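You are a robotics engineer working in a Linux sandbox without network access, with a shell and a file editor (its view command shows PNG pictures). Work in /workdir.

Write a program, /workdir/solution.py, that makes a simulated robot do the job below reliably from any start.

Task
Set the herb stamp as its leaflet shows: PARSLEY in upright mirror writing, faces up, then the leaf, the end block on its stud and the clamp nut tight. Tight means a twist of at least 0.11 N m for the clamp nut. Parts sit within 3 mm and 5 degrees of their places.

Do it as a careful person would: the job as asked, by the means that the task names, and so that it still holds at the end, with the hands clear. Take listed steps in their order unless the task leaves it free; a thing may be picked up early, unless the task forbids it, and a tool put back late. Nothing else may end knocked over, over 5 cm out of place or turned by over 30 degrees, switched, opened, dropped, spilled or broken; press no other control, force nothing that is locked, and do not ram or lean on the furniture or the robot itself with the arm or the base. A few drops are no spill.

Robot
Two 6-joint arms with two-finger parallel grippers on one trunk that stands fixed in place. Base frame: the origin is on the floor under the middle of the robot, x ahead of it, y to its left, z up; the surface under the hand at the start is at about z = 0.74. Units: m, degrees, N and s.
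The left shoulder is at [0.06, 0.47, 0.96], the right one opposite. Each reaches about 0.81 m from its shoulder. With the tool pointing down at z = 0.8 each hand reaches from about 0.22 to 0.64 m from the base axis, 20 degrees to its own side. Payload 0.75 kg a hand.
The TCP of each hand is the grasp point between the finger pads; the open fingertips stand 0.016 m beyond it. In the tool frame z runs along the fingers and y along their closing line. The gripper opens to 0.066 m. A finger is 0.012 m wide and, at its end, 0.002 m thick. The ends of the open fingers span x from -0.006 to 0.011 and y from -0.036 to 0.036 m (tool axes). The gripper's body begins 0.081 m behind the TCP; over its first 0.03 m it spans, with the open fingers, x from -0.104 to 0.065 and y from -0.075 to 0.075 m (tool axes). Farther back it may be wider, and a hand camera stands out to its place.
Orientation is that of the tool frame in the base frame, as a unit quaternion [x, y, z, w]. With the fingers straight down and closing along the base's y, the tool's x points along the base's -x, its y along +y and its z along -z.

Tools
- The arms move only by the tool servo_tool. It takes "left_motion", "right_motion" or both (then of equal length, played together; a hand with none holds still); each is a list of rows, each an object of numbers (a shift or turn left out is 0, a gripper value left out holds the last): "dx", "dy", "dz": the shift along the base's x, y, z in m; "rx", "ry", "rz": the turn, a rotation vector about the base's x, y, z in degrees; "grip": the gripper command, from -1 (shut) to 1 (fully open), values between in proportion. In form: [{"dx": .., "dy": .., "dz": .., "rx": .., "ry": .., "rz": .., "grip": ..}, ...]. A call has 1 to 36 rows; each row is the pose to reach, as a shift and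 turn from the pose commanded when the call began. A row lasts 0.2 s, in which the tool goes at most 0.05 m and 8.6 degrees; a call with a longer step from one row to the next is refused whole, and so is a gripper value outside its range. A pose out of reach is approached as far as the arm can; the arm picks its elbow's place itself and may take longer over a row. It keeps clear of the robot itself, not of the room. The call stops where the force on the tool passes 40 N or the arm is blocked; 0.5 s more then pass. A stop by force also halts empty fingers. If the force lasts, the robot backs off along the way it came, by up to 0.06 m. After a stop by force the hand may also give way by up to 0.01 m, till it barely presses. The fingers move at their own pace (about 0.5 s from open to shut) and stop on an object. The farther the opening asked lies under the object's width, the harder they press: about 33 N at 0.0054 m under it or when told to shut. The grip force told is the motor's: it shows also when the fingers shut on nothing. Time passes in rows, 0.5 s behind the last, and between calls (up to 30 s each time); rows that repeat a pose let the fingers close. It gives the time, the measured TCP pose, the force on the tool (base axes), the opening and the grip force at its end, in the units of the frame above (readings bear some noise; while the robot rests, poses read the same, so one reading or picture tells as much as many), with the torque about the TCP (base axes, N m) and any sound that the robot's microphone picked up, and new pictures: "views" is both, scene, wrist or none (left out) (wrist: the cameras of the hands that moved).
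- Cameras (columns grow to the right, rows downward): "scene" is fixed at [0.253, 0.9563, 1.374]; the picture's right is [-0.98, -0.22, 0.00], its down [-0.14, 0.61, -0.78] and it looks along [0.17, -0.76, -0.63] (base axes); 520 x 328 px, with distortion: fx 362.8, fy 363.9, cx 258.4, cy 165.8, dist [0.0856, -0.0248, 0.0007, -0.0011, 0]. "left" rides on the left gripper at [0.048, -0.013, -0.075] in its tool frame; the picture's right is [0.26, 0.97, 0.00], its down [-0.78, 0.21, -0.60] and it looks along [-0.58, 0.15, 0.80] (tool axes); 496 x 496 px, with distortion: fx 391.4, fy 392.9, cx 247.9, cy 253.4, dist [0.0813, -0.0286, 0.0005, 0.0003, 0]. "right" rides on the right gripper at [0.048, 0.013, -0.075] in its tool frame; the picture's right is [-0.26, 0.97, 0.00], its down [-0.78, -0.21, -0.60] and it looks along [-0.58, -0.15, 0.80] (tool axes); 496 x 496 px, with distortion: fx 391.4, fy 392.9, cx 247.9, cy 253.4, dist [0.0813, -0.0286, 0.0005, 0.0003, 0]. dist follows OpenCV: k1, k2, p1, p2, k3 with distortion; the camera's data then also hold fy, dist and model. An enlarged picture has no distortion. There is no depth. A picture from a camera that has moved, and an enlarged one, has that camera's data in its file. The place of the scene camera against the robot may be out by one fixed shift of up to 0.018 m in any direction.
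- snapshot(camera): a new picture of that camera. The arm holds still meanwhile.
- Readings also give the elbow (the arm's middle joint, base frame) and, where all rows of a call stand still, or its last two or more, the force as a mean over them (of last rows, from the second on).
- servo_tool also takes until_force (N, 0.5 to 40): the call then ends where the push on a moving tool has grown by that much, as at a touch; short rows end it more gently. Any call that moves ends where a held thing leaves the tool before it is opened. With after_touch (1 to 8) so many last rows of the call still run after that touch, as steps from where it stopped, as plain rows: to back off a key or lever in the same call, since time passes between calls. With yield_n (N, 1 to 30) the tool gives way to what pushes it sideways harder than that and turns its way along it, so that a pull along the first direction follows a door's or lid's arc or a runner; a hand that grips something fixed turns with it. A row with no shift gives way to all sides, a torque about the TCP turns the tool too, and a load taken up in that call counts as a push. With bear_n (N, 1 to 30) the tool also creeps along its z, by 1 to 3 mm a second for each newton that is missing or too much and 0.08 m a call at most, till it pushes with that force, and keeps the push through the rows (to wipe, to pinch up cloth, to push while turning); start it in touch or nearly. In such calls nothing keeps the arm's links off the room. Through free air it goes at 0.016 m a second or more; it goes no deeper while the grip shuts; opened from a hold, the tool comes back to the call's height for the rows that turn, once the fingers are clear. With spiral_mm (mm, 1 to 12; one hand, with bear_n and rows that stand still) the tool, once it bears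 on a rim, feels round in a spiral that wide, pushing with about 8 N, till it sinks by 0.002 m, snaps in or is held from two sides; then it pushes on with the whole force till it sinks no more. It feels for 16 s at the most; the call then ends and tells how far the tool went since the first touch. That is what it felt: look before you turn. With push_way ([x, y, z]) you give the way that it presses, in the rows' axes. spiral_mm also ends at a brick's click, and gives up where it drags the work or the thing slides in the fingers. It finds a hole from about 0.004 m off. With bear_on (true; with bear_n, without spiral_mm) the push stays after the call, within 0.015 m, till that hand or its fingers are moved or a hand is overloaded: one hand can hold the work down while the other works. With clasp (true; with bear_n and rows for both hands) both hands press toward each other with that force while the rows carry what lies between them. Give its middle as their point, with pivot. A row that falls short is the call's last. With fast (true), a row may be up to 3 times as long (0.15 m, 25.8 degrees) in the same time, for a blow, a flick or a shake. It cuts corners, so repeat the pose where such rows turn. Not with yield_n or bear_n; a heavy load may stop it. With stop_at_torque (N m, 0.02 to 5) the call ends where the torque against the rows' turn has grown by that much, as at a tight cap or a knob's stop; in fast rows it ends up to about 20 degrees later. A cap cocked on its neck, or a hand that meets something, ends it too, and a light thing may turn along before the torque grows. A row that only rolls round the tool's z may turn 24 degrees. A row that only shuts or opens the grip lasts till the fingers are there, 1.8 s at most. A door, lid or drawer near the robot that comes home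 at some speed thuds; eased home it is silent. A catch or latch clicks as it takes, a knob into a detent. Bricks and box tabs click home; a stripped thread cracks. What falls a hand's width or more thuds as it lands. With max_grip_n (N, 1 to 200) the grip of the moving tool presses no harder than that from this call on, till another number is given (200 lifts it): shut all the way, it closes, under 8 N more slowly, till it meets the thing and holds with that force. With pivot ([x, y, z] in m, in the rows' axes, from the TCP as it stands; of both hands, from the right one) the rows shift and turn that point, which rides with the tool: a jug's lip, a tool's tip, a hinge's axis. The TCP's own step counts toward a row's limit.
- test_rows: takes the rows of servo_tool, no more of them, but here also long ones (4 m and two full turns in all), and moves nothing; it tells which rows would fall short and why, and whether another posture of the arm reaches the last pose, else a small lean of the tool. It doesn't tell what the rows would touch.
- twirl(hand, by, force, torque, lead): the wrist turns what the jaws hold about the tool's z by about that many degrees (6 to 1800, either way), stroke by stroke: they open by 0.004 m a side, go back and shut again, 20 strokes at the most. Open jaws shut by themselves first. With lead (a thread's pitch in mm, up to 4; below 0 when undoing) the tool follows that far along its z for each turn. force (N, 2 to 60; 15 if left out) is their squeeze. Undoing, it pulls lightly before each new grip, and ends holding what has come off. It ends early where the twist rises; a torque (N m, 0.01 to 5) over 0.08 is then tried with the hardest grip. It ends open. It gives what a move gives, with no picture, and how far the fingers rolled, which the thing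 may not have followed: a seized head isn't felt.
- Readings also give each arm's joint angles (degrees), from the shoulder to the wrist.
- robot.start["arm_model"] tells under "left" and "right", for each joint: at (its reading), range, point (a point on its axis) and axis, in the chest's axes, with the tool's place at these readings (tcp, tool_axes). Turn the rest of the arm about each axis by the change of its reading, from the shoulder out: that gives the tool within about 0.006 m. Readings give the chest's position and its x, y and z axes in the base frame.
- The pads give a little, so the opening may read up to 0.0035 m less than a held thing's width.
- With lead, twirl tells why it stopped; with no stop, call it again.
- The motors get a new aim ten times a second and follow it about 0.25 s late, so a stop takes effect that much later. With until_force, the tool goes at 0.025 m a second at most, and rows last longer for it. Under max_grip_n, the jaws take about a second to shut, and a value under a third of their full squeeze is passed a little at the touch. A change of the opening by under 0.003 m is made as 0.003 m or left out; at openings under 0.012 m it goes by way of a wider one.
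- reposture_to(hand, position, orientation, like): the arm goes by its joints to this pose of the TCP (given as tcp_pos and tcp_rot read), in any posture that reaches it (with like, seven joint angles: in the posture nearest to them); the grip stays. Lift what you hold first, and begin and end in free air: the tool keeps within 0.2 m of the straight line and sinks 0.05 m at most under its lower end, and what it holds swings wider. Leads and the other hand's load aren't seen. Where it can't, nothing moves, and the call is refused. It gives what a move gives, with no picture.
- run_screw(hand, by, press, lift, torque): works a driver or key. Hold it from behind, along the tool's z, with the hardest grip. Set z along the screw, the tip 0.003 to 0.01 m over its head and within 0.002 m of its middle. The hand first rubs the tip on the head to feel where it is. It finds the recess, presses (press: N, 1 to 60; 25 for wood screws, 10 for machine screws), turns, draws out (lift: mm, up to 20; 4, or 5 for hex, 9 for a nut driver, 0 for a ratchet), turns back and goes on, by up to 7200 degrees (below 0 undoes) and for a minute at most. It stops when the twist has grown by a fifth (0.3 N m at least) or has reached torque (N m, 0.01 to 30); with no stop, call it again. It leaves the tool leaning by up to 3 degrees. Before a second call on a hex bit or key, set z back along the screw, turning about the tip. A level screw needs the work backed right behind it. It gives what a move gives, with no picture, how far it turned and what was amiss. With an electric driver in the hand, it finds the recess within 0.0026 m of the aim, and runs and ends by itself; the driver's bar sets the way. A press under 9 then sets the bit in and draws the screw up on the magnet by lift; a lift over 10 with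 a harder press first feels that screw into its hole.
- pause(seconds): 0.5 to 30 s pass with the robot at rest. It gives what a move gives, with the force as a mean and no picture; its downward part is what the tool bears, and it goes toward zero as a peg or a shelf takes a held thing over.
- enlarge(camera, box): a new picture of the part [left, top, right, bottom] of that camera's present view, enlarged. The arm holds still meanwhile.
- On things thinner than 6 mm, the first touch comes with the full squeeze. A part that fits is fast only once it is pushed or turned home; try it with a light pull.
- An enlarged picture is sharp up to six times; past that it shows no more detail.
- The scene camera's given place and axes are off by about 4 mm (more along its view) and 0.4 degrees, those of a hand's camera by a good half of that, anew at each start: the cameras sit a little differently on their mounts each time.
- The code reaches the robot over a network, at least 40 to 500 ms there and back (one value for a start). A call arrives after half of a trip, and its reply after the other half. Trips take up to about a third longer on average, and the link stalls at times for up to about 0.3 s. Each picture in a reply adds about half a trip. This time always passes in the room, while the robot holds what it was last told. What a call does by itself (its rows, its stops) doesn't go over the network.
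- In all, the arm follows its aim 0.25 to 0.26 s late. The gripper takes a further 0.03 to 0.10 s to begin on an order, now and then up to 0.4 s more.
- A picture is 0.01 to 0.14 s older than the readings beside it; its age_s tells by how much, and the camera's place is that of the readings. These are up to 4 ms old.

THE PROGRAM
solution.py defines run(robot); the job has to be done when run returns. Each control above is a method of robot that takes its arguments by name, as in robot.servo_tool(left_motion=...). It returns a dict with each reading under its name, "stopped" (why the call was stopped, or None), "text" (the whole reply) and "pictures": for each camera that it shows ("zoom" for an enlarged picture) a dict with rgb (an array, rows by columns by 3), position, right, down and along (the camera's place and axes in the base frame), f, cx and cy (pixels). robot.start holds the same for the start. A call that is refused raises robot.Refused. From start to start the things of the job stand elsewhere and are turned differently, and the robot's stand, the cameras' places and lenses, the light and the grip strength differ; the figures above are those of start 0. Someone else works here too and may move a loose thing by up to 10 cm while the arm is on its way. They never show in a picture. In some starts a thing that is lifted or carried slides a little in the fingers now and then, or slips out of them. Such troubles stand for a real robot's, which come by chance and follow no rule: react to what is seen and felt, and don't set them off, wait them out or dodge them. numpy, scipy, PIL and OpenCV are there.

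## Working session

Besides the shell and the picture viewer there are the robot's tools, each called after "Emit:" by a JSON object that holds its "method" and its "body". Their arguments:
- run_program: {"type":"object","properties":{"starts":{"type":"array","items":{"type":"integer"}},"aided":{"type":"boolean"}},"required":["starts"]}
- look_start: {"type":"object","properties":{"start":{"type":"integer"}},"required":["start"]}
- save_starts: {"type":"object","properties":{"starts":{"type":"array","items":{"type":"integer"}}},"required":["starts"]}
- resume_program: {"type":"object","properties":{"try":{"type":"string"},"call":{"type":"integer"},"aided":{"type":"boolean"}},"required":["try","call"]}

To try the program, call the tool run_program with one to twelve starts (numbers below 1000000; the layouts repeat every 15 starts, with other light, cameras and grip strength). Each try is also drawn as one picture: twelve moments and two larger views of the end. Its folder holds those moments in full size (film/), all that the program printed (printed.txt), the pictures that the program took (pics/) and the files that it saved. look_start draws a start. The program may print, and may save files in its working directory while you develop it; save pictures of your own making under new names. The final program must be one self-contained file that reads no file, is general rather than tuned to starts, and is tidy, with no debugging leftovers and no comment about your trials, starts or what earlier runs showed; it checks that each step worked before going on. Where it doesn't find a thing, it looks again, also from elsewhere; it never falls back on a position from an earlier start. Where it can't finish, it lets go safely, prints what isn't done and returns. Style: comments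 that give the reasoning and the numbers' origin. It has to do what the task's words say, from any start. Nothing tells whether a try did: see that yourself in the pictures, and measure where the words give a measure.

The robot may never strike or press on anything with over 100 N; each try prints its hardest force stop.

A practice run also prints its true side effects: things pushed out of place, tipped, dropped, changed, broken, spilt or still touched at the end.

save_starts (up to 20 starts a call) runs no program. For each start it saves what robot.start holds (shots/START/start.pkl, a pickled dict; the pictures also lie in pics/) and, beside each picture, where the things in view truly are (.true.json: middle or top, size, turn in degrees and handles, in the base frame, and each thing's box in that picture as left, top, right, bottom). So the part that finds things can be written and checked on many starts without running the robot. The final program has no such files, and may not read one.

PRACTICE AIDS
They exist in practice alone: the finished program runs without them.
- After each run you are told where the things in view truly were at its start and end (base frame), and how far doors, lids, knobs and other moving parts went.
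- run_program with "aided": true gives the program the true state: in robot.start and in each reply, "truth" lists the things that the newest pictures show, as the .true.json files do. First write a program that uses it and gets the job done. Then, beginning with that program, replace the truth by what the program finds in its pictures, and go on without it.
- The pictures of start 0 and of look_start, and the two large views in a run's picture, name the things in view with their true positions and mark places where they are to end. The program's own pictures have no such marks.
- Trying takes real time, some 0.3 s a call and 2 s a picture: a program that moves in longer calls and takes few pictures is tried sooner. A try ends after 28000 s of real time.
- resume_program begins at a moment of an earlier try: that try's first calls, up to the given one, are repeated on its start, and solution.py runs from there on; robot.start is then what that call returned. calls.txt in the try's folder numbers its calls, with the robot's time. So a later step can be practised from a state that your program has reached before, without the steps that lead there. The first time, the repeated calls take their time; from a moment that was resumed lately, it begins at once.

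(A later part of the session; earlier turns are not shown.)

Emit:
{"method": "run_program", "body": {"starts": [545,547,550,560,562,565,575,577,580,592], "aided": false}}

```text
start 545: the program ran to its end; ended at 1104 s after 426 calls; force stops 0; side effects: none; picture: runs/070_start545/film.png
truly, at the start (base frame, m): stamp holder middle [0.545, -0.002, 0.758], turned -95.0 degrees; letter e block middle [0.343, 0.355, 0.755], turned -5.0 degrees; letter s block middle [0.333, 0.13, 0.755], turned -160.0 degrees; letter a block middle [0.681, 0.263, 0.755], turned -127.0 degrees; letter p block middle [0.518, 0.226, 0.755], turned -151.0 degrees; leaf block middle [0.447, 0.036, 0.755], turned 129.0 degrees; letter y block middle [0.347, 0.178, 0.755], turned 163.0 degrees; letter r block middle [0.417, 0.351, 0.755], turned 3.0 degrees; letter l block middle [0.581, 0.153, 0.748], turned 35.0 degrees; end block middle [0.395, 0.293, 0.748], turned -36.0 degrees; clamp nut middle [0.487, -0.136, 0.746], turned -166.0 degrees; thumb nut middle [0.444, -0.22, 0.747], turned -90.0 degrees; letter t block middle [0.539, 0.329, 0.763], turned -90.0 degrees; thumb nut middle [0.514, -0.21, 0.747], turned -90.0 degrees; letter f block middle [0.487, 0.413, 0.763], turned -90.0 degrees; letter v block middle [0.591, 0.287, 0.763], turned -90.0 degrees
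truly, at the end (base frame, m): stamp holder middle [0.448, 0.111, 0.758], turned -127.0 degrees; letter e block middle [0.449, 0.111, 0.763], turned -127.0 degrees; letter s block middle [0.428, 0.084, 0.763], turned -127.0 degrees; letter a block middle [0.408, 0.057, 0.763], turned -127.0 degrees; letter p block middle [0.398, 0.043, 0.763], turned -127.0 degrees; leaf block middle [0.47, 0.139, 0.763], turned -127.0 degrees; letter y block middle [0.459, 0.125, 0.763], turned -127.0 degrees; letter r block middle [0.418, 0.071, 0.763], turned -127.0 degrees; letter l block middle [0.439, 0.098, 0.763], turned -127.0 degrees; end block middle [0.491, 0.168, 0.756], turned -127.0 degrees; clamp nut middle [0.498, 0.177, 0.77], turned 54.0 degrees; clover die middle [0.459, -0.59, 0.747], turned -90.0 degrees; ribbon die middle [0.449, -0.51, 0.747], turned -90.0 degrees; square die middle [0.464, -0.67, 0.747], turned -90.0 degrees; piston middle [0.541, -0.555, 0.753], turned -90.0 degrees; letter f block middle [0.487, 0.413, 0.763], turned -90.0 degrees
Trouble: the holder is not where it was
Looking for the holder
Looking for the L
The stamp is set, and the clamp nut took a twist of 0.23 N m.

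start 547: the program ran to its end; ended at 989 s after 416 calls; force stops 0; side effects: none; picture: runs/070_start547/film.png
truly, at the start (base frame, m): stamp holder middle [0.564, -0.29, 0.758], turned 82.0 degrees; letter e block middle [0.331, -0.143, 0.755], turned 56.0 degrees; letter s block middle [0.471, 0.164, 0.751], turned 70.0 degrees; letter p block middle [0.579, -0.133, 0.755], turned 1.0 degrees; leaf block middle [0.651, 0.208, 0.755], turned 134.0 degrees; letter y block middle [0.38, -0.125, 0.755], turned -43.0 degrees; letter r block middle [0.473, -0.216, 0.755], turned -145.0 degrees; letter l block middle [0.449, -0.077, 0.755], turned -6.0 degrees; end block middle [0.429, -0.374, 0.748], turned 29.0 degrees; clamp nut middle [0.436, -0.308, 0.746], turned 119.0 degrees; thumb nut middle [0.444, -0.52, 0.747], turned -90.0 degrees; thumb nut middle [0.514, -0.51, 0.747], turned -90.0 degrees; press screw middle [0.619, -0.51, 0.776], turned -90.0 degrees; screw holder middle [0.619, -0.51, 0.757], turned -90.0 degrees; herb marker middle [0.659, -0.215, 0.743], turned -86.0 degrees; letter f block middle [0.487, 0.113, 0.763], turned -90.0 degrees
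truly, at the end (base frame, m): stamp holder middle [0.53, -0.288, 0.758], turned 92.0 degrees; letter e block middle [0.53, -0.289, 0.763], turned 92.0 degrees; letter s block middle [0.528, -0.255, 0.763], turned 92.0 degrees; letter a block middle [0.527, -0.221, 0.763], turned 92.0 degrees; letter p block middle [0.527, -0.204, 0.763], turned 92.0 degrees; leaf block middle [0.531, -0.324, 0.763], turned 92.0 degrees; letter y block middle [0.53, -0.306, 0.763], turned 92.0 degrees; letter r block middle [0.528, -0.238, 0.763], turned 92.0 degrees; letter l block middle [0.529, -0.272, 0.763], turned 92.0 degrees; end block middle [0.533, -0.359, 0.756], turned 92.0 degrees; clamp nut middle [0.533, -0.371, 0.77], turned -164.0 degrees; bridge bar middle [0.439, -0.655, 0.746], turned -87.0 degrees; thumb nut middle [0.444, -0.52, 0.747], turned -90.0 degrees; thumb nut middle [0.514, -0.51, 0.747], turned -90.0 degrees; ribbon die middle [0.449, -0.81, 0.747], turned -90.0 degrees; press screw middle [0.619, -0.51, 0.776], turned -90.0 degrees
Looking for the S
The stamp is set, and the clamp nut took a twist of 0.25 N m.

start 550: the program ran to its end; ended at 1287 s after 511 calls; force stops 0; side effects: none; picture: runs/070_start550/film.png
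truly, at the start (base frame, m): stamp holder middle [0.488, -0.074, 0.758], turned -111.0 degrees; letter e block middle [0.583, 0.059, 0.755], turned -146.0 degrees; letter s block middle [0.684, 0.329, 0.755], turned 134.0 degrees; letter a block middle [0.455, 0.059, 0.755], turned -130.0 degrees; letter p block middle [0.51, 0.098, 0.755], turned 87.0 degrees; leaf block middle [0.62, 0.437, 0.755], turned 81.0 degrees; letter y block middle [0.344, 0.015, 0.755], turned -140.0 degrees; letter r block middle [0.657, 0.24, 0.755], turned -44.0 degrees; letter l block middle [0.656, 0.188, 0.751], turned -85.0 degrees; end block middle [0.348, 0.27, 0.748], turned -163.0 degrees; clamp nut middle [0.396, 0.079, 0.746], turned -176.0 degrees; letter f block middle [0.487, 0.313, 0.763], turned -90.0 degrees; letter t block middle [0.539, 0.229, 0.763], turned -90.0 degrees; letter board middle [0.539, 0.25, 0.746], turned -90.0 degrees; letter b block middle [0.591, 0.271, 0.763], turned -90.0 degrees; letter v block middle [0.591, 0.187, 0.763], turned -90.0 degrees
truly, at the end (base frame, m): stamp holder middle [0.366, 0.033, 0.758], turned -145.0 degrees; letter e block middle [0.367, 0.033, 0.763], turned -145.0 degrees; letter s block middle [0.339, 0.013, 0.763], turned -145.0 degrees; letter a block middle [0.311, -0.006, 0.763], turned -145.0 degrees; letter p block middle [0.298, -0.016, 0.763], turned -145.0 degrees; leaf block middle [0.394, 0.053, 0.763], turned -145.0 degrees; letter y block middle [0.381, 0.043, 0.763], turned -145.0 degrees; letter r block middle [0.325, 0.003, 0.763], turned -145.0 degrees; letter l block middle [0.353, 0.023, 0.763], turned -145.0 degrees; end block middle [0.424, 0.074, 0.756], turned -145.0 degrees; clamp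 nut middle [0.434, 0.081, 0.77], turned 26.0 degrees; ribbon die middle [0.449, -0.61, 0.747], turned -90.0 degrees; clover die middle [0.459, -0.69, 0.747], turned -90.0 degrees; bridge bar middle [0.439, -0.455, 0.746], turned -87.0 degrees; square die middle [0.464, -0.77, 0.747], turned -90.0 degrees; piston middle [0.541, -0.655, 0.753], turned -90.0 degrees
Looking for the L
Looking for the L
The stamp is set, and the clamp nut took a twist of 0.24 N m.

start 560: the program ran to its end; ended at 1061 s after 423 calls; force stops 0; side effects: none; picture: runs/070_start560/film.png
truly, at the start (base frame, m): stamp holder middle [0.545, -0.002, 0.758], turned -95.0 degrees; letter e block middle [0.343, 0.355, 0.755], turned -5.0 degrees; letter s block middle [0.333, 0.13, 0.755], turned -160.0 degrees; letter a block middle [0.681, 0.263, 0.755], turned -127.0 degrees; letter p block middle [0.518, 0.226, 0.755], turned -151.0 degrees; leaf block middle [0.447, 0.036, 0.755], turned 129.0 degrees; letter y block middle [0.347, 0.178, 0.755], turned 163.0 degrees; letter r block middle [0.417, 0.351, 0.755], turned 3.0 degrees; letter l block middle [0.581, 0.153, 0.748], turned 35.0 degrees; end block middle [0.395, 0.293, 0.748], turned -35.0 degrees; clamp nut middle [0.487, -0.136, 0.746], turned -166.0 degrees; letter t block middle [0.539, 0.329, 0.763], turned -90.0 degrees; letter f block middle [0.487, 0.413, 0.763], turned -90.0 degrees; thumb nut middle [0.444, -0.22, 0.747], turned -90.0 degrees; letter board middle [0.539, 0.35, 0.746], turned -90.0 degrees; letter v block middle [0.591, 0.287, 0.763], turned -90.0 degrees
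truly, at the end (base frame, m): stamp holder middle [0.371, 0.058, 0.758], turned -120.0 degrees; letter e block middle [0.371, 0.059, 0.763], turned -120.0 degrees; letter s block middle [0.355, 0.029, 0.763], turned -120.0 degrees; letter a block middle [0.338, 0.0, 0.763], turned -120.0 degrees; letter p block middle [0.33, -0.015, 0.763], turned -120.0 degrees; leaf block middle [0.388, 0.088, 0.763], turned -120.0 degrees; letter y block middle [0.38, 0.074, 0.763], turned -120.0 degrees; letter r block middle [0.347, 0.014, 0.763], turned -120.0 degrees; letter l block middle [0.363, 0.044, 0.763], turned -120.0 degrees; end block middle [0.405, 0.12, 0.756], turned -120.0 degrees; clamp nut middle [0.412, 0.13, 0.77], turned 62.0 degrees; clover die middle [0.459, -0.59, 0.747], turned -90.0 degrees; ribbon die middle [0.449, -0.51, 0.747], turned -90.0 degrees; square die middle [0.464, -0.67, 0.747], turned -90.0 degrees; piston middle [0.541, -0.555, 0.753], turned -90.0 degrees; letter f block middle [0.487, 0.413, 0.763], turned -90.0 degrees
Trouble: the P is not where it was
Looking for the P
Looking for the L
The stamp is set, and the clamp nut took a twist of 0.22 N m.

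start 562: the program ran to its end; ended at 1094 s after 428 calls; force stops 0; side effects: none; picture: runs/070_start562/film.png
truly, at the start (base frame, m): stamp holder middle [0.564, -0.29, 0.758], turned 82.0 degrees; letter e block middle [0.331, -0.143, 0.755], turned 56.0 degrees; letter s block middle [0.471, 0.164, 0.751], turned 70.0 degrees; letter a block middle [0.523, -0.143, 0.755], turned -93.0 degrees; letter p block middle [0.579, -0.133, 0.755], turned 1.0 degrees; leaf block middle [0.651, 0.208, 0.755], turned 134.0 degrees; letter y block middle [0.38, -0.125, 0.755], turned -43.0 degrees; letter r block middle [0.473, -0.216, 0.755], turned -145.0 degrees; letter l block middle [0.449, -0.077, 0.755], turned -6.0 degrees; end block middle [0.429, -0.374, 0.748], turned 29.0 degrees; clamp nut middle [0.436, -0.308, 0.746], turned 119.0 degrees; letter f block middle [0.487, 0.113, 0.763], turned -90.0 degrees; letter t block middle [0.539, 0.029, 0.763], turned -90.0 degrees; letter board middle [0.539, 0.05, 0.746], turned -90.0 degrees; letter v block middle [0.591, -0.013, 0.763], turned -90.0 degrees; letter b block middle [0.591, 0.071, 0.763], turned -90.0 degrees
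truly, at the end (base frame, m): stamp holder middle [0.546, -0.299, 0.758], turned 93.0 degrees; letter e block middle [0.546, -0.3, 0.763], turned 92.0 degrees; letter s block middle [0.544, -0.266, 0.763], turned 92.0 degrees; letter a block middle [0.542, -0.232, 0.763], turned 92.0 degrees; letter p block middle [0.542, -0.215, 0.763], turned 92.0 degrees; leaf block middle [0.547, -0.334, 0.763], turned 93.0 degrees; letter y block middle [0.546, -0.317, 0.763], turned 92.0 degrees; letter r block middle [0.544, -0.249, 0.763], turned 92.0 degrees; letter l block middle [0.545, -0.283, 0.763], turned 92.0 degrees; end block middle [0.549, -0.369, 0.756], turned 92.0 degrees; clamp nut middle [0.549, -0.382, 0.77], turned -162.0 degrees; bridge bar middle [0.439, -0.655, 0.746], turned -87.0 degrees; thumb nut middle [0.444, -0.52, 0.747], turned -90.0 degrees; thumb nut middle [0.514, -0.51, 0.747], turned -90.0 degrees; ribbon die middle [0.449, -0.81, 0.747], turned -90.0 degrees; press screw middle [0.619, -0.51, 0.776], turned -90.0 degrees
Looking for the S
The stamp is set, and the clamp nut took a twist of 0.18 N m.

start 565: the program ran to its end; ended at 1400 s after 569 calls; force stops 0; side effects: none; picture: runs/070_start565/film.png
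truly, at the start (base frame, m): stamp holder middle [0.488, -0.074, 0.758], turned -111.0 degrees; letter e block middle [0.583, 0.059, 0.755], turned -146.0 degrees; letter s block middle [0.684, 0.329, 0.755], turned 134.0 degrees; letter a block middle [0.455, 0.059, 0.755], turned -130.0 degrees; letter p block middle [0.51, 0.098, 0.755], turned 87.0 degrees; leaf block middle [0.62, 0.437, 0.755], turned 81.0 degrees; letter y block middle [0.344, 0.015, 0.755], turned -140.0 degrees; letter r block middle [0.657, 0.24, 0.755], turned -44.0 degrees; letter l block middle [0.656, 0.188, 0.751], turned -85.0 degrees; end block middle [0.348, 0.27, 0.748], turned -163.0 degrees; clamp nut middle [0.396, 0.079, 0.746], turned -176.0 degrees; letter f block middle [0.487, 0.313, 0.763], turned -90.0 degrees; letter t block middle [0.539, 0.229, 0.763], turned -90.0 degrees; thumb nut middle [0.444, -0.32, 0.747], turned -90.0 degrees; letter board middle [0.539, 0.25, 0.746], turned -90.0 degrees; thumb nut middle [0.514, -0.31, 0.747], turned -90.0 degrees
truly, at the end (base frame, m): stamp holder middle [0.367, 0.03, 0.758], turned -147.0 degrees; letter e block middle [0.368, 0.031, 0.763], turned -147.0 degrees; letter s block middle [0.339, 0.012, 0.763], turned -147.0 degrees; letter a block middle [0.311, -0.006, 0.763], turned -147.0 degrees; letter p block middle [0.297, -0.016, 0.763], turned -147.0 degrees; leaf block middle [0.396, 0.049, 0.763], turned -147.0 degrees; letter y block middle [0.382, 0.04, 0.763], turned -147.0 degrees; letter r block middle [0.325, 0.003, 0.763], turned -147.0 degrees; letter l block middle [0.353, 0.022, 0.763], turned -147.0 degrees; end block middle [0.426, 0.069, 0.756], turned -147.0 degrees; clamp nut middle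 [0.436, 0.076, 0.77], turned 23.0 degrees; ribbon die middle [0.449, -0.61, 0.747], turned -90.0 degrees; clover die middle [0.459, -0.69, 0.747], turned -90.0 degrees; bridge bar middle [0.439, -0.455, 0.746], turned -87.0 degrees; square die middle [0.464, -0.77, 0.747], turned -90.0 degrees; piston middle [0.541, -0.655, 0.753], turned -90.0 degrees
Looking for the L
Looking for the L
Trouble: the clamp nut doesn't go on the stud
Trouble: the clamp nut doesn't go on the stud
The stamp is set, and the clamp nut took a twist of 0.31 N m.

start 575: the program ran to its end; ended at 1292 s after 502 calls; force stops 0; side effects: none; picture: runs/070_start575/film.png
truly, at the start (base frame, m): stamp holder middle [0.545, -0.002, 0.758], turned -95.0 degrees; letter e block middle [0.343, 0.355, 0.755], turned -5.0 degrees; letter s block middle [0.333, 0.13, 0.755], turned -160.0 degrees; letter a block middle [0.681, 0.263, 0.755], turned -127.0 degrees; letter p block middle [0.518, 0.226, 0.755], turned -151.0 degrees; leaf block middle [0.447, 0.036, 0.755], turned 129.0 degrees; letter y block middle [0.347, 0.178, 0.755], turned 163.0 degrees; letter r block middle [0.417, 0.351, 0.755], turned 3.0 degrees; letter l block middle [0.581, 0.153, 0.748], turned 35.0 degrees; end block middle [0.395, 0.293, 0.748], turned -35.0 degrees; clamp nut middle [0.487, -0.136, 0.746], turned -166.0 degrees; thumb nut middle [0.444, -0.22, 0.747], turned -90.0 degrees; thumb nut middle [0.514, -0.21, 0.747], turned -90.0 degrees; press screw middle [0.619, -0.21, 0.776], turned -90.0 degrees; bridge bar middle [0.439, -0.355, 0.746], turned -87.0 degrees; screw holder middle [0.619, -0.21, 0.757], turned -90.0 degrees
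truly, at the end (base frame, m): stamp holder middle [0.453, 0.128, 0.758], turned -118.0 degrees; letter e block middle [0.454, 0.129, 0.763], turned -118.0 degrees; letter s block middle [0.438, 0.099, 0.763], turned -118.0 degrees; letter a block middle [0.421, 0.069, 0.763], turned -118.0 degrees; letter p block middle [0.414, 0.054, 0.763], turned -118.0 degrees; leaf block middle [0.47, 0.159, 0.763], turned -118.0 degrees; letter y block middle [0.462, 0.144, 0.763], turned -118.0 degrees; letter r block middle [0.43, 0.084, 0.763], turned -118.0 degrees; letter l block middle [0.445, 0.114, 0.763], turned -118.0 degrees; end block middle [0.487, 0.191, 0.756], turned -119.0 degrees; clamp nut middle [0.493, 0.202, 0.77], turned -12.0 degrees; clover die middle [0.459, -0.59, 0.747], turned -90.0 degrees; ribbon die middle [0.449, -0.51, 0.747], turned -90.0 degrees; square die middle [0.464, -0.67, 0.747], turned -90.0 degrees; piston middle [0.541, -0.555, 0.753], turned -90.0 degrees; letter f block middle [0.487, 0.413, 0.763], turned -90.0 degrees
Looking for the L
Trouble: the E stays on the rim
The stamp is set, and the clamp nut took a twist of 0.23 N m.

start 577: the program ran to its end; ended at 1140 s after 430 calls; force stops 0; side effects: none; picture: runs/070_start577/film.png
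truly, at the start (base frame, m): stamp holder middle [0.564, -0.29, 0.758], turned 82.0 degrees; letter e block middle [0.331, -0.143, 0.755], turned 56.0 degrees; letter s block middle [0.471, 0.164, 0.751], turned 70.0 degrees; letter a block middle [0.523, -0.143, 0.755], turned -93.0 degrees; letter p block middle [0.579, -0.133, 0.755], turned 1.0 degrees; leaf block middle [0.651, 0.208, 0.755], turned 134.0 degrees; letter y block middle [0.38, -0.125, 0.755], turned -43.0 degrees; letter r block middle [0.473, -0.216, 0.755], turned -145.0 degrees; letter l block middle [0.449, -0.077, 0.755], turned -6.0 degrees; end block middle [0.429, -0.374, 0.748], turned 29.0 degrees; clamp nut middle [0.436, -0.308, 0.746], turned 119.0 degrees; letter f block middle [0.487, 0.113, 0.763], turned -90.0 degrees; letter t block middle [0.539, 0.029, 0.763], turned -90.0 degrees; letter board middle [0.539, 0.05, 0.746], turned -90.0 degrees; letter b block middle [0.591, 0.071, 0.763], turned -90.0 degrees; letter v block middle [0.591, -0.013, 0.763], turned -90.0 degrees
truly, at the end (base frame, m): stamp holder middle [0.487, -0.342, 0.758], turned 72.0 degrees; letter e block middle [0.487, -0.343, 0.763], turned 72.0 degrees; letter s block middle [0.498, -0.311, 0.763], turned 72.0 degrees; letter a block middle [0.508, -0.278, 0.763], turned 72.0 degrees; letter p block middle [0.514, -0.262, 0.763], turned 72.0 degrees; leaf block middle [0.476, -0.375, 0.763], turned 72.0 degrees; letter y block middle [0.481, -0.359, 0.763], turned 72.0 degrees; letter r block middle [0.503, -0.294, 0.763], turned 72.0 degrees; letter l block middle [0.492, -0.327, 0.763], turned 72.0 degrees; end block middle [0.465, -0.409, 0.756], turned 71.0 degrees; clamp nut middle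 [0.46, -0.421, 0.77], turned 175.0 degrees; bridge bar middle [0.439, -0.655, 0.746], turned -87.0 degrees; thumb nut middle [0.444, -0.52, 0.747], turned -90.0 degrees; thumb nut middle [0.514, -0.51, 0.747], turned -90.0 degrees; press screw middle [0.619, -0.51, 0.776], turned -90.0 degrees; clover die middle [0.459, -0.89, 0.747], turned -90.0 degrees
Trouble: the holder is not where it was
Looking for the holder
Looking for the S
The stamp is set, and the clamp nut took a twist of 0.23 N m.

start 580: the program ran to its end; ended at 1384 s after 510 calls; force stops 0; side effects: none; picture: runs/070_start580/film.png
truly, at the start (base frame, m): stamp holder middle [0.488, -0.074, 0.758], turned -111.0 degrees; letter e block middle [0.583, 0.059, 0.755], turned -146.0 degrees; letter s block middle [0.684, 0.329, 0.755], turned 134.0 degrees; letter a block middle [0.455, 0.059, 0.755], turned -130.0 degrees; letter p block middle [0.51, 0.098, 0.755], turned 87.0 degrees; leaf block middle [0.62, 0.437, 0.755], turned 81.0 degrees; letter y block middle [0.344, 0.015, 0.755], turned -140.0 degrees; letter r block middle [0.657, 0.24, 0.755], turned -44.0 degrees; letter l block middle [0.656, 0.188, 0.751], turned -85.0 degrees; end block middle [0.348, 0.27, 0.748], turned -163.0 degrees; clamp nut middle [0.396, 0.079, 0.746], turned -176.0 degrees; thumb nut middle [0.444, -0.32, 0.747], turned -90.0 degrees; letter f block middle [0.487, 0.313, 0.763], turned -90.0 degrees; letter t block middle [0.539, 0.229, 0.763], turned -90.0 degrees; letter board middle [0.539, 0.25, 0.746], turned -90.0 degrees; press screw middle [0.619, -0.31, 0.776], turned -90.0 degrees
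truly, at the end (base frame, m): stamp holder middle [0.379, 0.025, 0.758], turned -148.0 degrees; letter e block middle [0.379, 0.025, 0.763], turned -148.0 degrees; letter s block middle [0.35, 0.007, 0.763], turned -148.0 degrees; letter a block middle [0.321, -0.01, 0.763], turned -148.0 degrees; letter p block middle [0.307, -0.02, 0.763], turned -148.0 degrees; leaf block middle [0.408, 0.044, 0.763], turned -148.0 degrees; letter y block middle [0.394, 0.034, 0.763], turned -148.0 degrees; letter r block middle [0.336, -0.002, 0.763], turned -148.0 degrees; letter l block middle [0.365, 0.016, 0.763], turned -148.0 degrees; end block middle [0.439, 0.063, 0.756], turned -149.0 degrees; clamp nut middle [0.449, 0.069, 0.77], turned -37.0 degrees; ribbon die middle [0.449, -0.61, 0.747], turned -90.0 degrees; clover die middle [0.459, -0.69, 0.747], turned -90.0 degrees; bridge bar middle [0.439, -0.455, 0.746], turned -87.0 degrees; square die middle [0.464, -0.77, 0.747], turned -90.0 degrees; piston middle [0.541, -0.655, 0.753], turned -90.0 degrees
Looking for the L
Looking for the L
The stamp is set, and the clamp nut took a twist of 0.33 N m.

start 592: the program ran to its end; ended at 1133 s after 454 calls; force stops 0; side effects: none; picture: runs/070_start592/film.png
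truly, at the start (base frame, m): stamp holder middle [0.564, -0.29, 0.758], turned 82.0 degrees; letter e block middle [0.331, -0.143, 0.755], turned 56.0 degrees; letter s block middle [0.471, 0.164, 0.751], turned 70.0 degrees; letter a block middle [0.523, -0.143, 0.755], turned -93.0 degrees; letter p block middle [0.579, -0.133, 0.755], turned 1.0 degrees; leaf block middle [0.651, 0.208, 0.755], turned 134.0 degrees; letter y block middle [0.38, -0.125, 0.755], turned -42.0 degrees; letter r block middle [0.473, -0.216, 0.755], turned -145.0 degrees; letter l block middle [0.449, -0.077, 0.755], turned -6.0 degrees; end block middle [0.43, -0.374, 0.748], turned 29.0 degrees; clamp nut middle [0.436, -0.308, 0.746], turned 119.0 degrees; letter f block middle [0.487, 0.113, 0.763], turned -90.0 degrees; letter t block middle [0.539, 0.029, 0.763], turned -90.0 degrees; letter board middle [0.539, 0.05, 0.746], turned -90.0 degrees; thumb nut middle [0.444, -0.52, 0.747], turned -90.0 degrees; letter b block middle [0.591, 0.071, 0.763], turned -90.0 degrees
truly, at the end (base frame, m): stamp holder middle [0.545, -0.3, 0.758], turned 93.0 degrees; letter e block middle [0.545, -0.3, 0.763], turned 93.0 degrees; letter s block middle [0.543, -0.266, 0.763], turned 93.0 degrees; letter a block middle [0.542, -0.232, 0.763], turned 93.0 degrees; letter p block middle [0.541, -0.215, 0.763], turned 93.0 degrees; leaf block middle [0.547, -0.336, 0.763], turned 93.0 degrees; letter y block middle [0.546, -0.318, 0.763], turned 93.0 degrees; letter r block middle [0.542, -0.249, 0.763], turned 93.0 degrees; letter l block middle [0.545, -0.283, 0.763], turned 93.0 degrees; end block middle [0.549, -0.37, 0.756], turned 93.0 degrees; clamp nut middle [0.55, -0.382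, 0.77], turned -162.0 degrees; bridge bar middle [0.439, -0.655, 0.746], turned -87.0 degrees; thumb nut middle [0.444, -0.52, 0.747], turned -90.0 degrees; thumb nut middle [0.514, -0.51, 0.747], turned -90.0 degrees; press screw middle [0.619, -0.51, 0.776], turned -90.0 degrees; clover die middle [0.459, -0.89, 0.747], turned -90.0 degrees
Trouble: the row is not where it was
Looking for the S
Trouble: the S lies otherwise than it seemed to
The stamp is set, and the clamp nut took a twist of 0.22 N m.
```

Emit:
{"method": "run_program", "body": {"starts": [601,602,603,604,606,608], "aided": false}}

```text
start 601: the program ran to its end; ended at 1150 s after 427 calls; force stops 0; side effects: none; picture: runs/071_start601/film.png
truly, at the start (base frame, m): stamp holder middle [0.491, 0.045, 0.758], turned 6.0 degrees; letter e block middle [0.579, 0.122, 0.755], turned -44.0 degrees; letter s block middle [0.414, 0.149, 0.755], turned -45.0 degrees; letter a block middle [0.346, 0.181, 0.755], turned 143.0 degrees; letter p block middle [0.403, 0.108, 0.755], turned 11.0 degrees; leaf block middle [0.528, 0.117, 0.755], turned -3.0 degrees; letter y block middle [0.662, 0.36, 0.755], turned 97.0 degrees; letter r block middle [0.416, 0.255, 0.755], turned 37.0 degrees; letter l block middle [0.481, -0.085, 0.755], turned 95.0 degrees; end block middle [0.429, -0.041, 0.748], turned -166.0 degrees; clamp nut middle [0.466, -0.145, 0.746], turned 164.0 degrees; letter f block middle [0.487, 0.313, 0.763], turned -90.0 degrees; letter t block middle [0.539, 0.229, 0.763], turned -90.0 degrees; letter board middle [0.539, 0.25, 0.746], turned -90.0 degrees; thumb nut middle [0.444, -0.32, 0.747], turned -90.0 degrees; letter b block middle [0.591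, 0.271, 0.763], turned -90.0 degrees
truly, at the end (base frame, m): stamp holder middle [0.391, 0.053, 0.758], turned 28.0 degrees; letter e block middle [0.39, 0.053, 0.763], turned 28.0 degrees; letter s block middle [0.421, 0.068, 0.763], turned 28.0 degrees; letter a block middle [0.451, 0.084, 0.763], turned 28.0 degrees; letter p block middle [0.466, 0.092, 0.763], turned 28.0 degrees; leaf block middle [0.36, 0.037, 0.763], turned 28.0 degrees; letter y block middle [0.375, 0.045, 0.763], turned 28.0 degrees; letter r block middle [0.436, 0.077, 0.763], turned 28.0 degrees; letter l block middle [0.406, 0.061, 0.763], turned 28.0 degrees; end block middle [0.328, 0.02, 0.756], turned 27.0 degrees; clamp nut middle [0.318, 0.015, 0.77], turned 177.0 degrees; ribbon die middle [0.449, -0.61, 0.747], turned -90.0 degrees; clover die middle [0.459, -0.69, 0.747], turned -90.0 degrees; square die middle [0.464, -0.77, 0.747], turned -90.0 degrees; piston middle [0.541, -0.655, 0.753], turned -90.0 degrees; extruder barrel middle [0.629, -0.62, 0.78], turned -90.0 degrees
The stamp is set, and the clamp nut took a twist of 0.29 N m.

start 602: the program ran to its end; ended at 1124 s after 464 calls; force stops 0; side effects: none; picture: runs/071_start602/film.png
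truly, at the start (base frame, m): stamp holder middle [0.396, -0.064, 0.758], turned -164.0 degrees; letter e block middle [0.427, 0.174, 0.755], turned -78.0 degrees; letter s block middle [0.493, 0.341, 0.755], turned -112.0 degrees; letter a block middle [0.602, -0.142, 0.762], turned -51.0 degrees; letter p block middle [0.403, 0.253, 0.755], turned -110.0 degrees; leaf block middle [0.543, -0.059, 0.755], turned 155.0 degrees; letter y block middle [0.441, -0.168, 0.755], turned 87.0 degrees; letter r block middle [0.646, 0.081, 0.755], turned 172.0 degrees; letter l block middle [0.69, 0.17, 0.755], turned 34.0 degrees; end block middle [0.332, 0.039, 0.748], turned 90.0 degrees; clamp nut middle [0.49, -0.296, 0.746], turned -120.0 degrees; letter f block middle [0.487, 0.213, 0.763], turned -90.0 degrees; letter t block middle [0.539, 0.129, 0.763], turned -90.0 degrees; letter board middle [0.539, 0.15, 0.746], turned -90.0 degrees; letter b block middle [0.591, 0.171, 0.763], turned -90.0 degrees; letter v block middle [0.591, 0.087, 0.763], turned -90.0 degrees
truly, at the end (base frame, m): stamp holder middle [0.382, -0.1, 0.758], turned 172.0 degrees; letter e block middle [0.383, -0.1, 0.763], turned 172.0 degrees; letter s block middle [0.349, -0.095, 0.763], turned 172.0 degrees; letter a block middle [0.316, -0.09, 0.763], turned 172.0 degrees; letter p block middle [0.299, -0.088, 0.763], turned 172.0 degrees; leaf block middle [0.417, -0.105, 0.763], turned 172.0 degrees; letter y block middle [0.4, -0.102, 0.763], turned 172.0 degrees; letter r block middle [0.332, -0.093, 0.763], turned 172.0 degrees; clamp nut middle [0.465, -0.111, 0.77], turned 29.0 degrees; bridge bar middle [0.439, -0.555, 0.746], turned -87.0 degrees; ribbon die middle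 [0.449, -0.71, 0.747], turned -90.0 degrees; thumb nut middle [0.444, -0.42, 0.747], turned -90.0 degrees; clover die middle [0.459, -0.79, 0.747], turned -90.0 degrees; piston middle [0.541, -0.755, 0.753], turned -90.0 degrees; thumb nut middle [0.514, -0.41, 0.747], turned -90.0 degrees; square die middle [0.464, -0.87, 0.747], turned -90.0 degrees
The stamp is set, and the clamp nut took a twist of 0.20 N m.

start 603: the program ran to its end; ended at 1080 s after 445 calls; force stops 0; side effects: none; picture: runs/071_start603/film.png
truly, at the start (base frame, m): stamp holder middle [0.373, -0.034, 0.758], turned 15.0 degrees; letter e block middle [0.77, 0.401, 0.755], turned 93.0 degrees; letter s block middle [0.582, 0.122, 0.755], turned 75.0 degrees; letter a block middle [0.657, 0.107, 0.755], turned 134.0 degrees; letter p block middle [0.564, 0.057, 0.755], turned 13.0 degrees; leaf block middle [0.429, 0.321, 0.755], turned -29.0 degrees; letter y block middle [0.354, 0.199, 0.755], turned 16.0 degrees; letter r block middle [0.706, 0.337, 0.755], turned -153.0 degrees; letter l block middle [0.378, 0.324, 0.755], turned -140.0 degrees; end block middle [0.399, 0.106, 0.748], turned -77.0 degrees; clamp nut middle [0.564, 0.174, 0.746], turned -60.0 degrees; thumb nut middle [0.494, -0.27, 0.747], turned -90.0 degrees; thumb nut middle [0.564, -0.26, 0.747], turned -90.0 degrees; letter f block middle [0.537, 0.363, 0.763], turned -90.0 degrees; letter t block middle [0.589, 0.279, 0.763], turned -90.0 degrees; letter board middle [0.589, 0.3, 0.746], turned -90.0 degrees
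truly, at the end (base frame, m): stamp holder middle [0.36, 0.034, 0.758], turned 35.0 degrees; letter e block middle [0.359, 0.033, 0.763], turned 35.0 degrees; letter s block middle [0.387, 0.053, 0.763], turned 35.0 degrees; letter a block middle [0.415, 0.073, 0.763], turned 35.0 degrees; letter p block middle [0.429, 0.082, 0.763], turned 35.0 degrees; leaf block middle [0.331, 0.013, 0.763], turned 35.0 degrees; letter y block middle [0.345, 0.024, 0.763], turned 35.0 degrees; letter r block middle [0.401, 0.063, 0.763], turned 35.0 degrees; letter l block middle [0.373, 0.043, 0.763], turned 35.0 degrees; end block middle [0.302, -0.007, 0.756], turned 35.0 degrees; clamp nut middle [0.292, -0.014, 0.77], turned -176.0 degrees; ribbon die middle [0.499, -0.56, 0.747], turned -90.0 degrees; clover die middle [0.509, -0.64, 0.747], turned -90.0 degrees; square die middle [0.514, -0.72, 0.747], turned -90.0 degrees; bridge bar middle [0.489, -0.405, 0.746], turned -87.0 degrees; piston middle [0.591, -0.605, 0.753], turned -90.0 degrees
Trouble: the Y is not where it was
Looking for the Y
The stamp is set, and the clamp nut took a twist of 0.23 N m.

start 604: the program ran to its end; ended at 1222 s after 493 calls; force stops 0; side effects: none; picture: runs/071_start604/film.png
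truly, at the start (base frame, m): stamp holder middle [0.421, -0.127, 0.758], turned 54.0 degrees; letter e block middle [0.48, 0.019, 0.755], turned -106.0 degrees; letter s block middle [0.54, -0.02, 0.755], turned 97.0 degrees; letter a block middle [0.403, 0.25, 0.755], turned 26.0 degrees; letter p block middle [0.382, 0.14, 0.755], turned 60.0 degrees; leaf block middle [0.585, -0.03, 0.755], turned -172.0 degrees; letter y block middle [0.443, 0.31, 0.755], turned -89.0 degrees; letter r block middle [0.741, 0.21, 0.755], turned 173.0 degrees; letter l block middle [0.595, -0.114, 0.755], turned 108.0 degrees; end block middle [0.551, -0.184, 0.748], turned 88.0 degrees; clamp nut middle [0.461, -0.301, 0.746], turned -90.0 degrees; letter f block middle [0.487, 0.213, 0.763], turned -90.0 degrees; letter t block middle [0.539, 0.129, 0.763], turned -90.0 degrees; letter board middle [0.539, 0.15, 0.746], turned -90.0 degrees; thumb nut middle [0.444, -0.42, 0.747], turned -90.0 degrees; letter v block middle [0.591, 0.087, 0.763], turned -90.0 degrees
truly, at the end (base frame, m): stamp holder middle [0.391, -0.178, 0.758], turned 53.0 degrees; letter e block middle [0.391, -0.179, 0.763], turned 53.0 degrees; letter s block middle [0.411, -0.152, 0.763], turned 54.0 degrees; letter a block middle [0.431, -0.124, 0.763], turned 54.0 degrees; letter p block middle [0.442, -0.111, 0.763], turned 54.0 degrees; leaf block middle [0.371, -0.206, 0.763], turned 54.0 degrees; letter y block middle [0.381, -0.193, 0.763], turned 53.0 degrees; letter r block middle [0.421, -0.138, 0.763], turned 54.0 degrees; letter l block middle [0.401, -0.165, 0.763], turned 54.0 degrees; end block middle [0.349, -0.236, 0.756], turned 53.0 degrees; clamp nut middle [0.342, -0.245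, 0.77], turned -50.0 degrees; bridge bar middle [0.439, -0.555, 0.746], turned -87.0 degrees; ribbon die middle [0.449, -0.71, 0.747], turned -90.0 degrees; clover die middle [0.459, -0.79, 0.747], turned -90.0 degrees; piston middle [0.541, -0.755, 0.753], turned -90.0 degrees; square die middle [0.464, -0.87, 0.747], turned -90.0 degrees
Looking for the clamp nut
The stamp is set, and the clamp nut took a twist of 0.23 N m.

start 606: the program ran to its end; ended at 1256 s after 437 calls; force stops 0; side effects: none; picture: runs/071_start606/film.png
truly, at the start (base frame, m): stamp holder middle [0.358, -0.041, 0.758], turned 176.0 degrees; letter e block middle [0.651, 0.271, 0.755], turned -145.0 degrees; letter s block middle [0.495, 0.067, 0.755], turned 135.0 degrees; letter a block middle [0.348, 0.146, 0.755], turned 154.0 degrees; letter p block middle [0.442, 0.151, 0.755], turned 99.0 degrees; leaf block middle [0.486, 0.461, 0.755], turned 50.0 degrees; letter y block middle [0.299, 0.232, 0.755], turned 22.0 degrees; letter r block middle [0.402, 0.059, 0.755], turned -55.0 degrees; letter l block middle [0.342, 0.079, 0.755], turned -132.0 degrees; end block middle [0.536, -0.023, 0.748], turned 13.0 degrees; clamp nut middle [0.559, 0.047, 0.746], turned -42.0 degrees; letter t block middle [0.539, 0.279, 0.763], turned -90.0 degrees; letter f block middle [0.487, 0.363, 0.763], turned -90.0 degrees; thumb nut middle [0.444, -0.27, 0.747], turned -90.0 degrees; letter board middle [0.539, 0.3, 0.746], turned -90.0 degrees; letter v block middle [0.591, 0.237, 0.763], turned -90.0 degrees
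truly, at the end (base frame, m): stamp holder middle [0.371, 0.038, 0.758], turned -147.0 degrees; letter e block middle [0.371, 0.038, 0.763], turned -147.0 degrees; letter s block middle [0.342, 0.02, 0.763], turned -147.0 degrees; letter a block middle [0.314, 0.001, 0.763], turned -147.0 degrees; letter p block middle [0.3, -0.008, 0.763], turned -147.0 degrees; leaf block middle [0.401, 0.057, 0.763], turned -148.0 degrees; letter y block middle [0.386, 0.047, 0.763], turned -147.0 degrees; letter r block middle [0.328, 0.011, 0.763], turned -147.0 degrees; letter l block middle [0.357, 0.029, 0.763], turned -147.0 degrees; end block middle [0.431, 0.076, 0.756], turned -148.0 degrees; clamp nut middle [0.441, 0.082, 0.77], turned 165.0 degrees; ribbon die middle [0.449, -0.56, 0.747], turned -90.0 degrees; clover die middle [0.459, -0.64, 0.747], turned -90.0 degrees; square die middle [0.464, -0.72, 0.747], turned -90.0 degrees; bridge bar middle [0.439, -0.405, 0.746], turned -87.0 degrees; piston middle [0.541, -0.605, 0.753], turned -90.0 degrees
Trouble: the P is not where it was
Looking for the P
The stamp is set, and the clamp nut took a twist of 0.21 N m.

start 608: the program ran to its end; ended at 930 s after 398 calls; force stops 0; side effects: none; picture: runs/071_start608/film.png
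truly, at the start (base frame, m): stamp holder middle [0.327, -0.011, 0.758], turned 83.0 degrees; letter e block middle [0.471, 0.503, 0.755], turned 5.0 degrees; letter s block middle [0.47, 0.116, 0.755], turned -27.0 degrees; letter a block middle [0.532, 0.475, 0.755], turned -34.0 degrees; letter p block middle [0.56, 0.181, 0.755], turned -139.0 degrees; leaf block middle [0.712, 0.416, 0.755], turned 39.0 degrees; letter y block middle [0.506, 0.198, 0.755], turned 45.0 degrees; letter r block middle [0.309, 0.264, 0.755], turned -154.0 degrees; letter l block middle [0.38, 0.167, 0.755], turned 44.0 degrees; end block middle [0.495, -0.078, 0.748], turned -115.0 degrees; clamp nut middle [0.437, 0.023, 0.746], turned -15.0 degrees; letter t block middle [0.539, 0.329, 0.763], turned -90.0 degrees; letter f block middle [0.487, 0.413, 0.763], turned -90.0 degrees; letter board middle [0.539, 0.35, 0.746], turned -90.0 degrees; letter b block middle [0.591, 0.371, 0.763], turned -90.0 degrees; letter v block middle [0.591, 0.287, 0.763], turned -90.0 degrees
truly, at the end (base frame, m): stamp holder middle [0.336, 0.083, 0.758], turned 93.0 degrees; letter e block middle [0.336, 0.083, 0.763], turned 93.0 degrees; letter s block middle [0.334, 0.117, 0.763], turned 93.0 degrees; letter a block middle [0.332, 0.151, 0.763], turned 93.0 degrees; letter p block middle [0.331, 0.168, 0.763], turned 93.0 degrees; leaf block middle [0.338, 0.047, 0.763], turned 93.0 degrees; letter y block middle [0.337, 0.065, 0.763], turned 93.0 degrees; letter r block middle [0.333, 0.134, 0.763], turned 93.0 degrees; letter l block middle [0.335, 0.1, 0.763], turned 93.0 degrees; end block middle [0.34, 0.012, 0.756], turned 93.0 degrees; clamp nut middle [0.341, 0.0, 0.77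], turned 65.0 degrees; clover die middle [0.459, -0.59, 0.747], turned -90.0 degrees; ribbon die middle [0.449, -0.51, 0.747], turned -90.0 degrees; square die middle [0.464, -0.67, 0.747], turned -90.0 degrees; piston middle [0.541, -0.555, 0.753], turned -90.0 degrees; letter f block middle [0.487, 0.413, 0.763], turned -90.0 degrees
The stamp is set, and the clamp nut took a twist of 0.18 N m.
```

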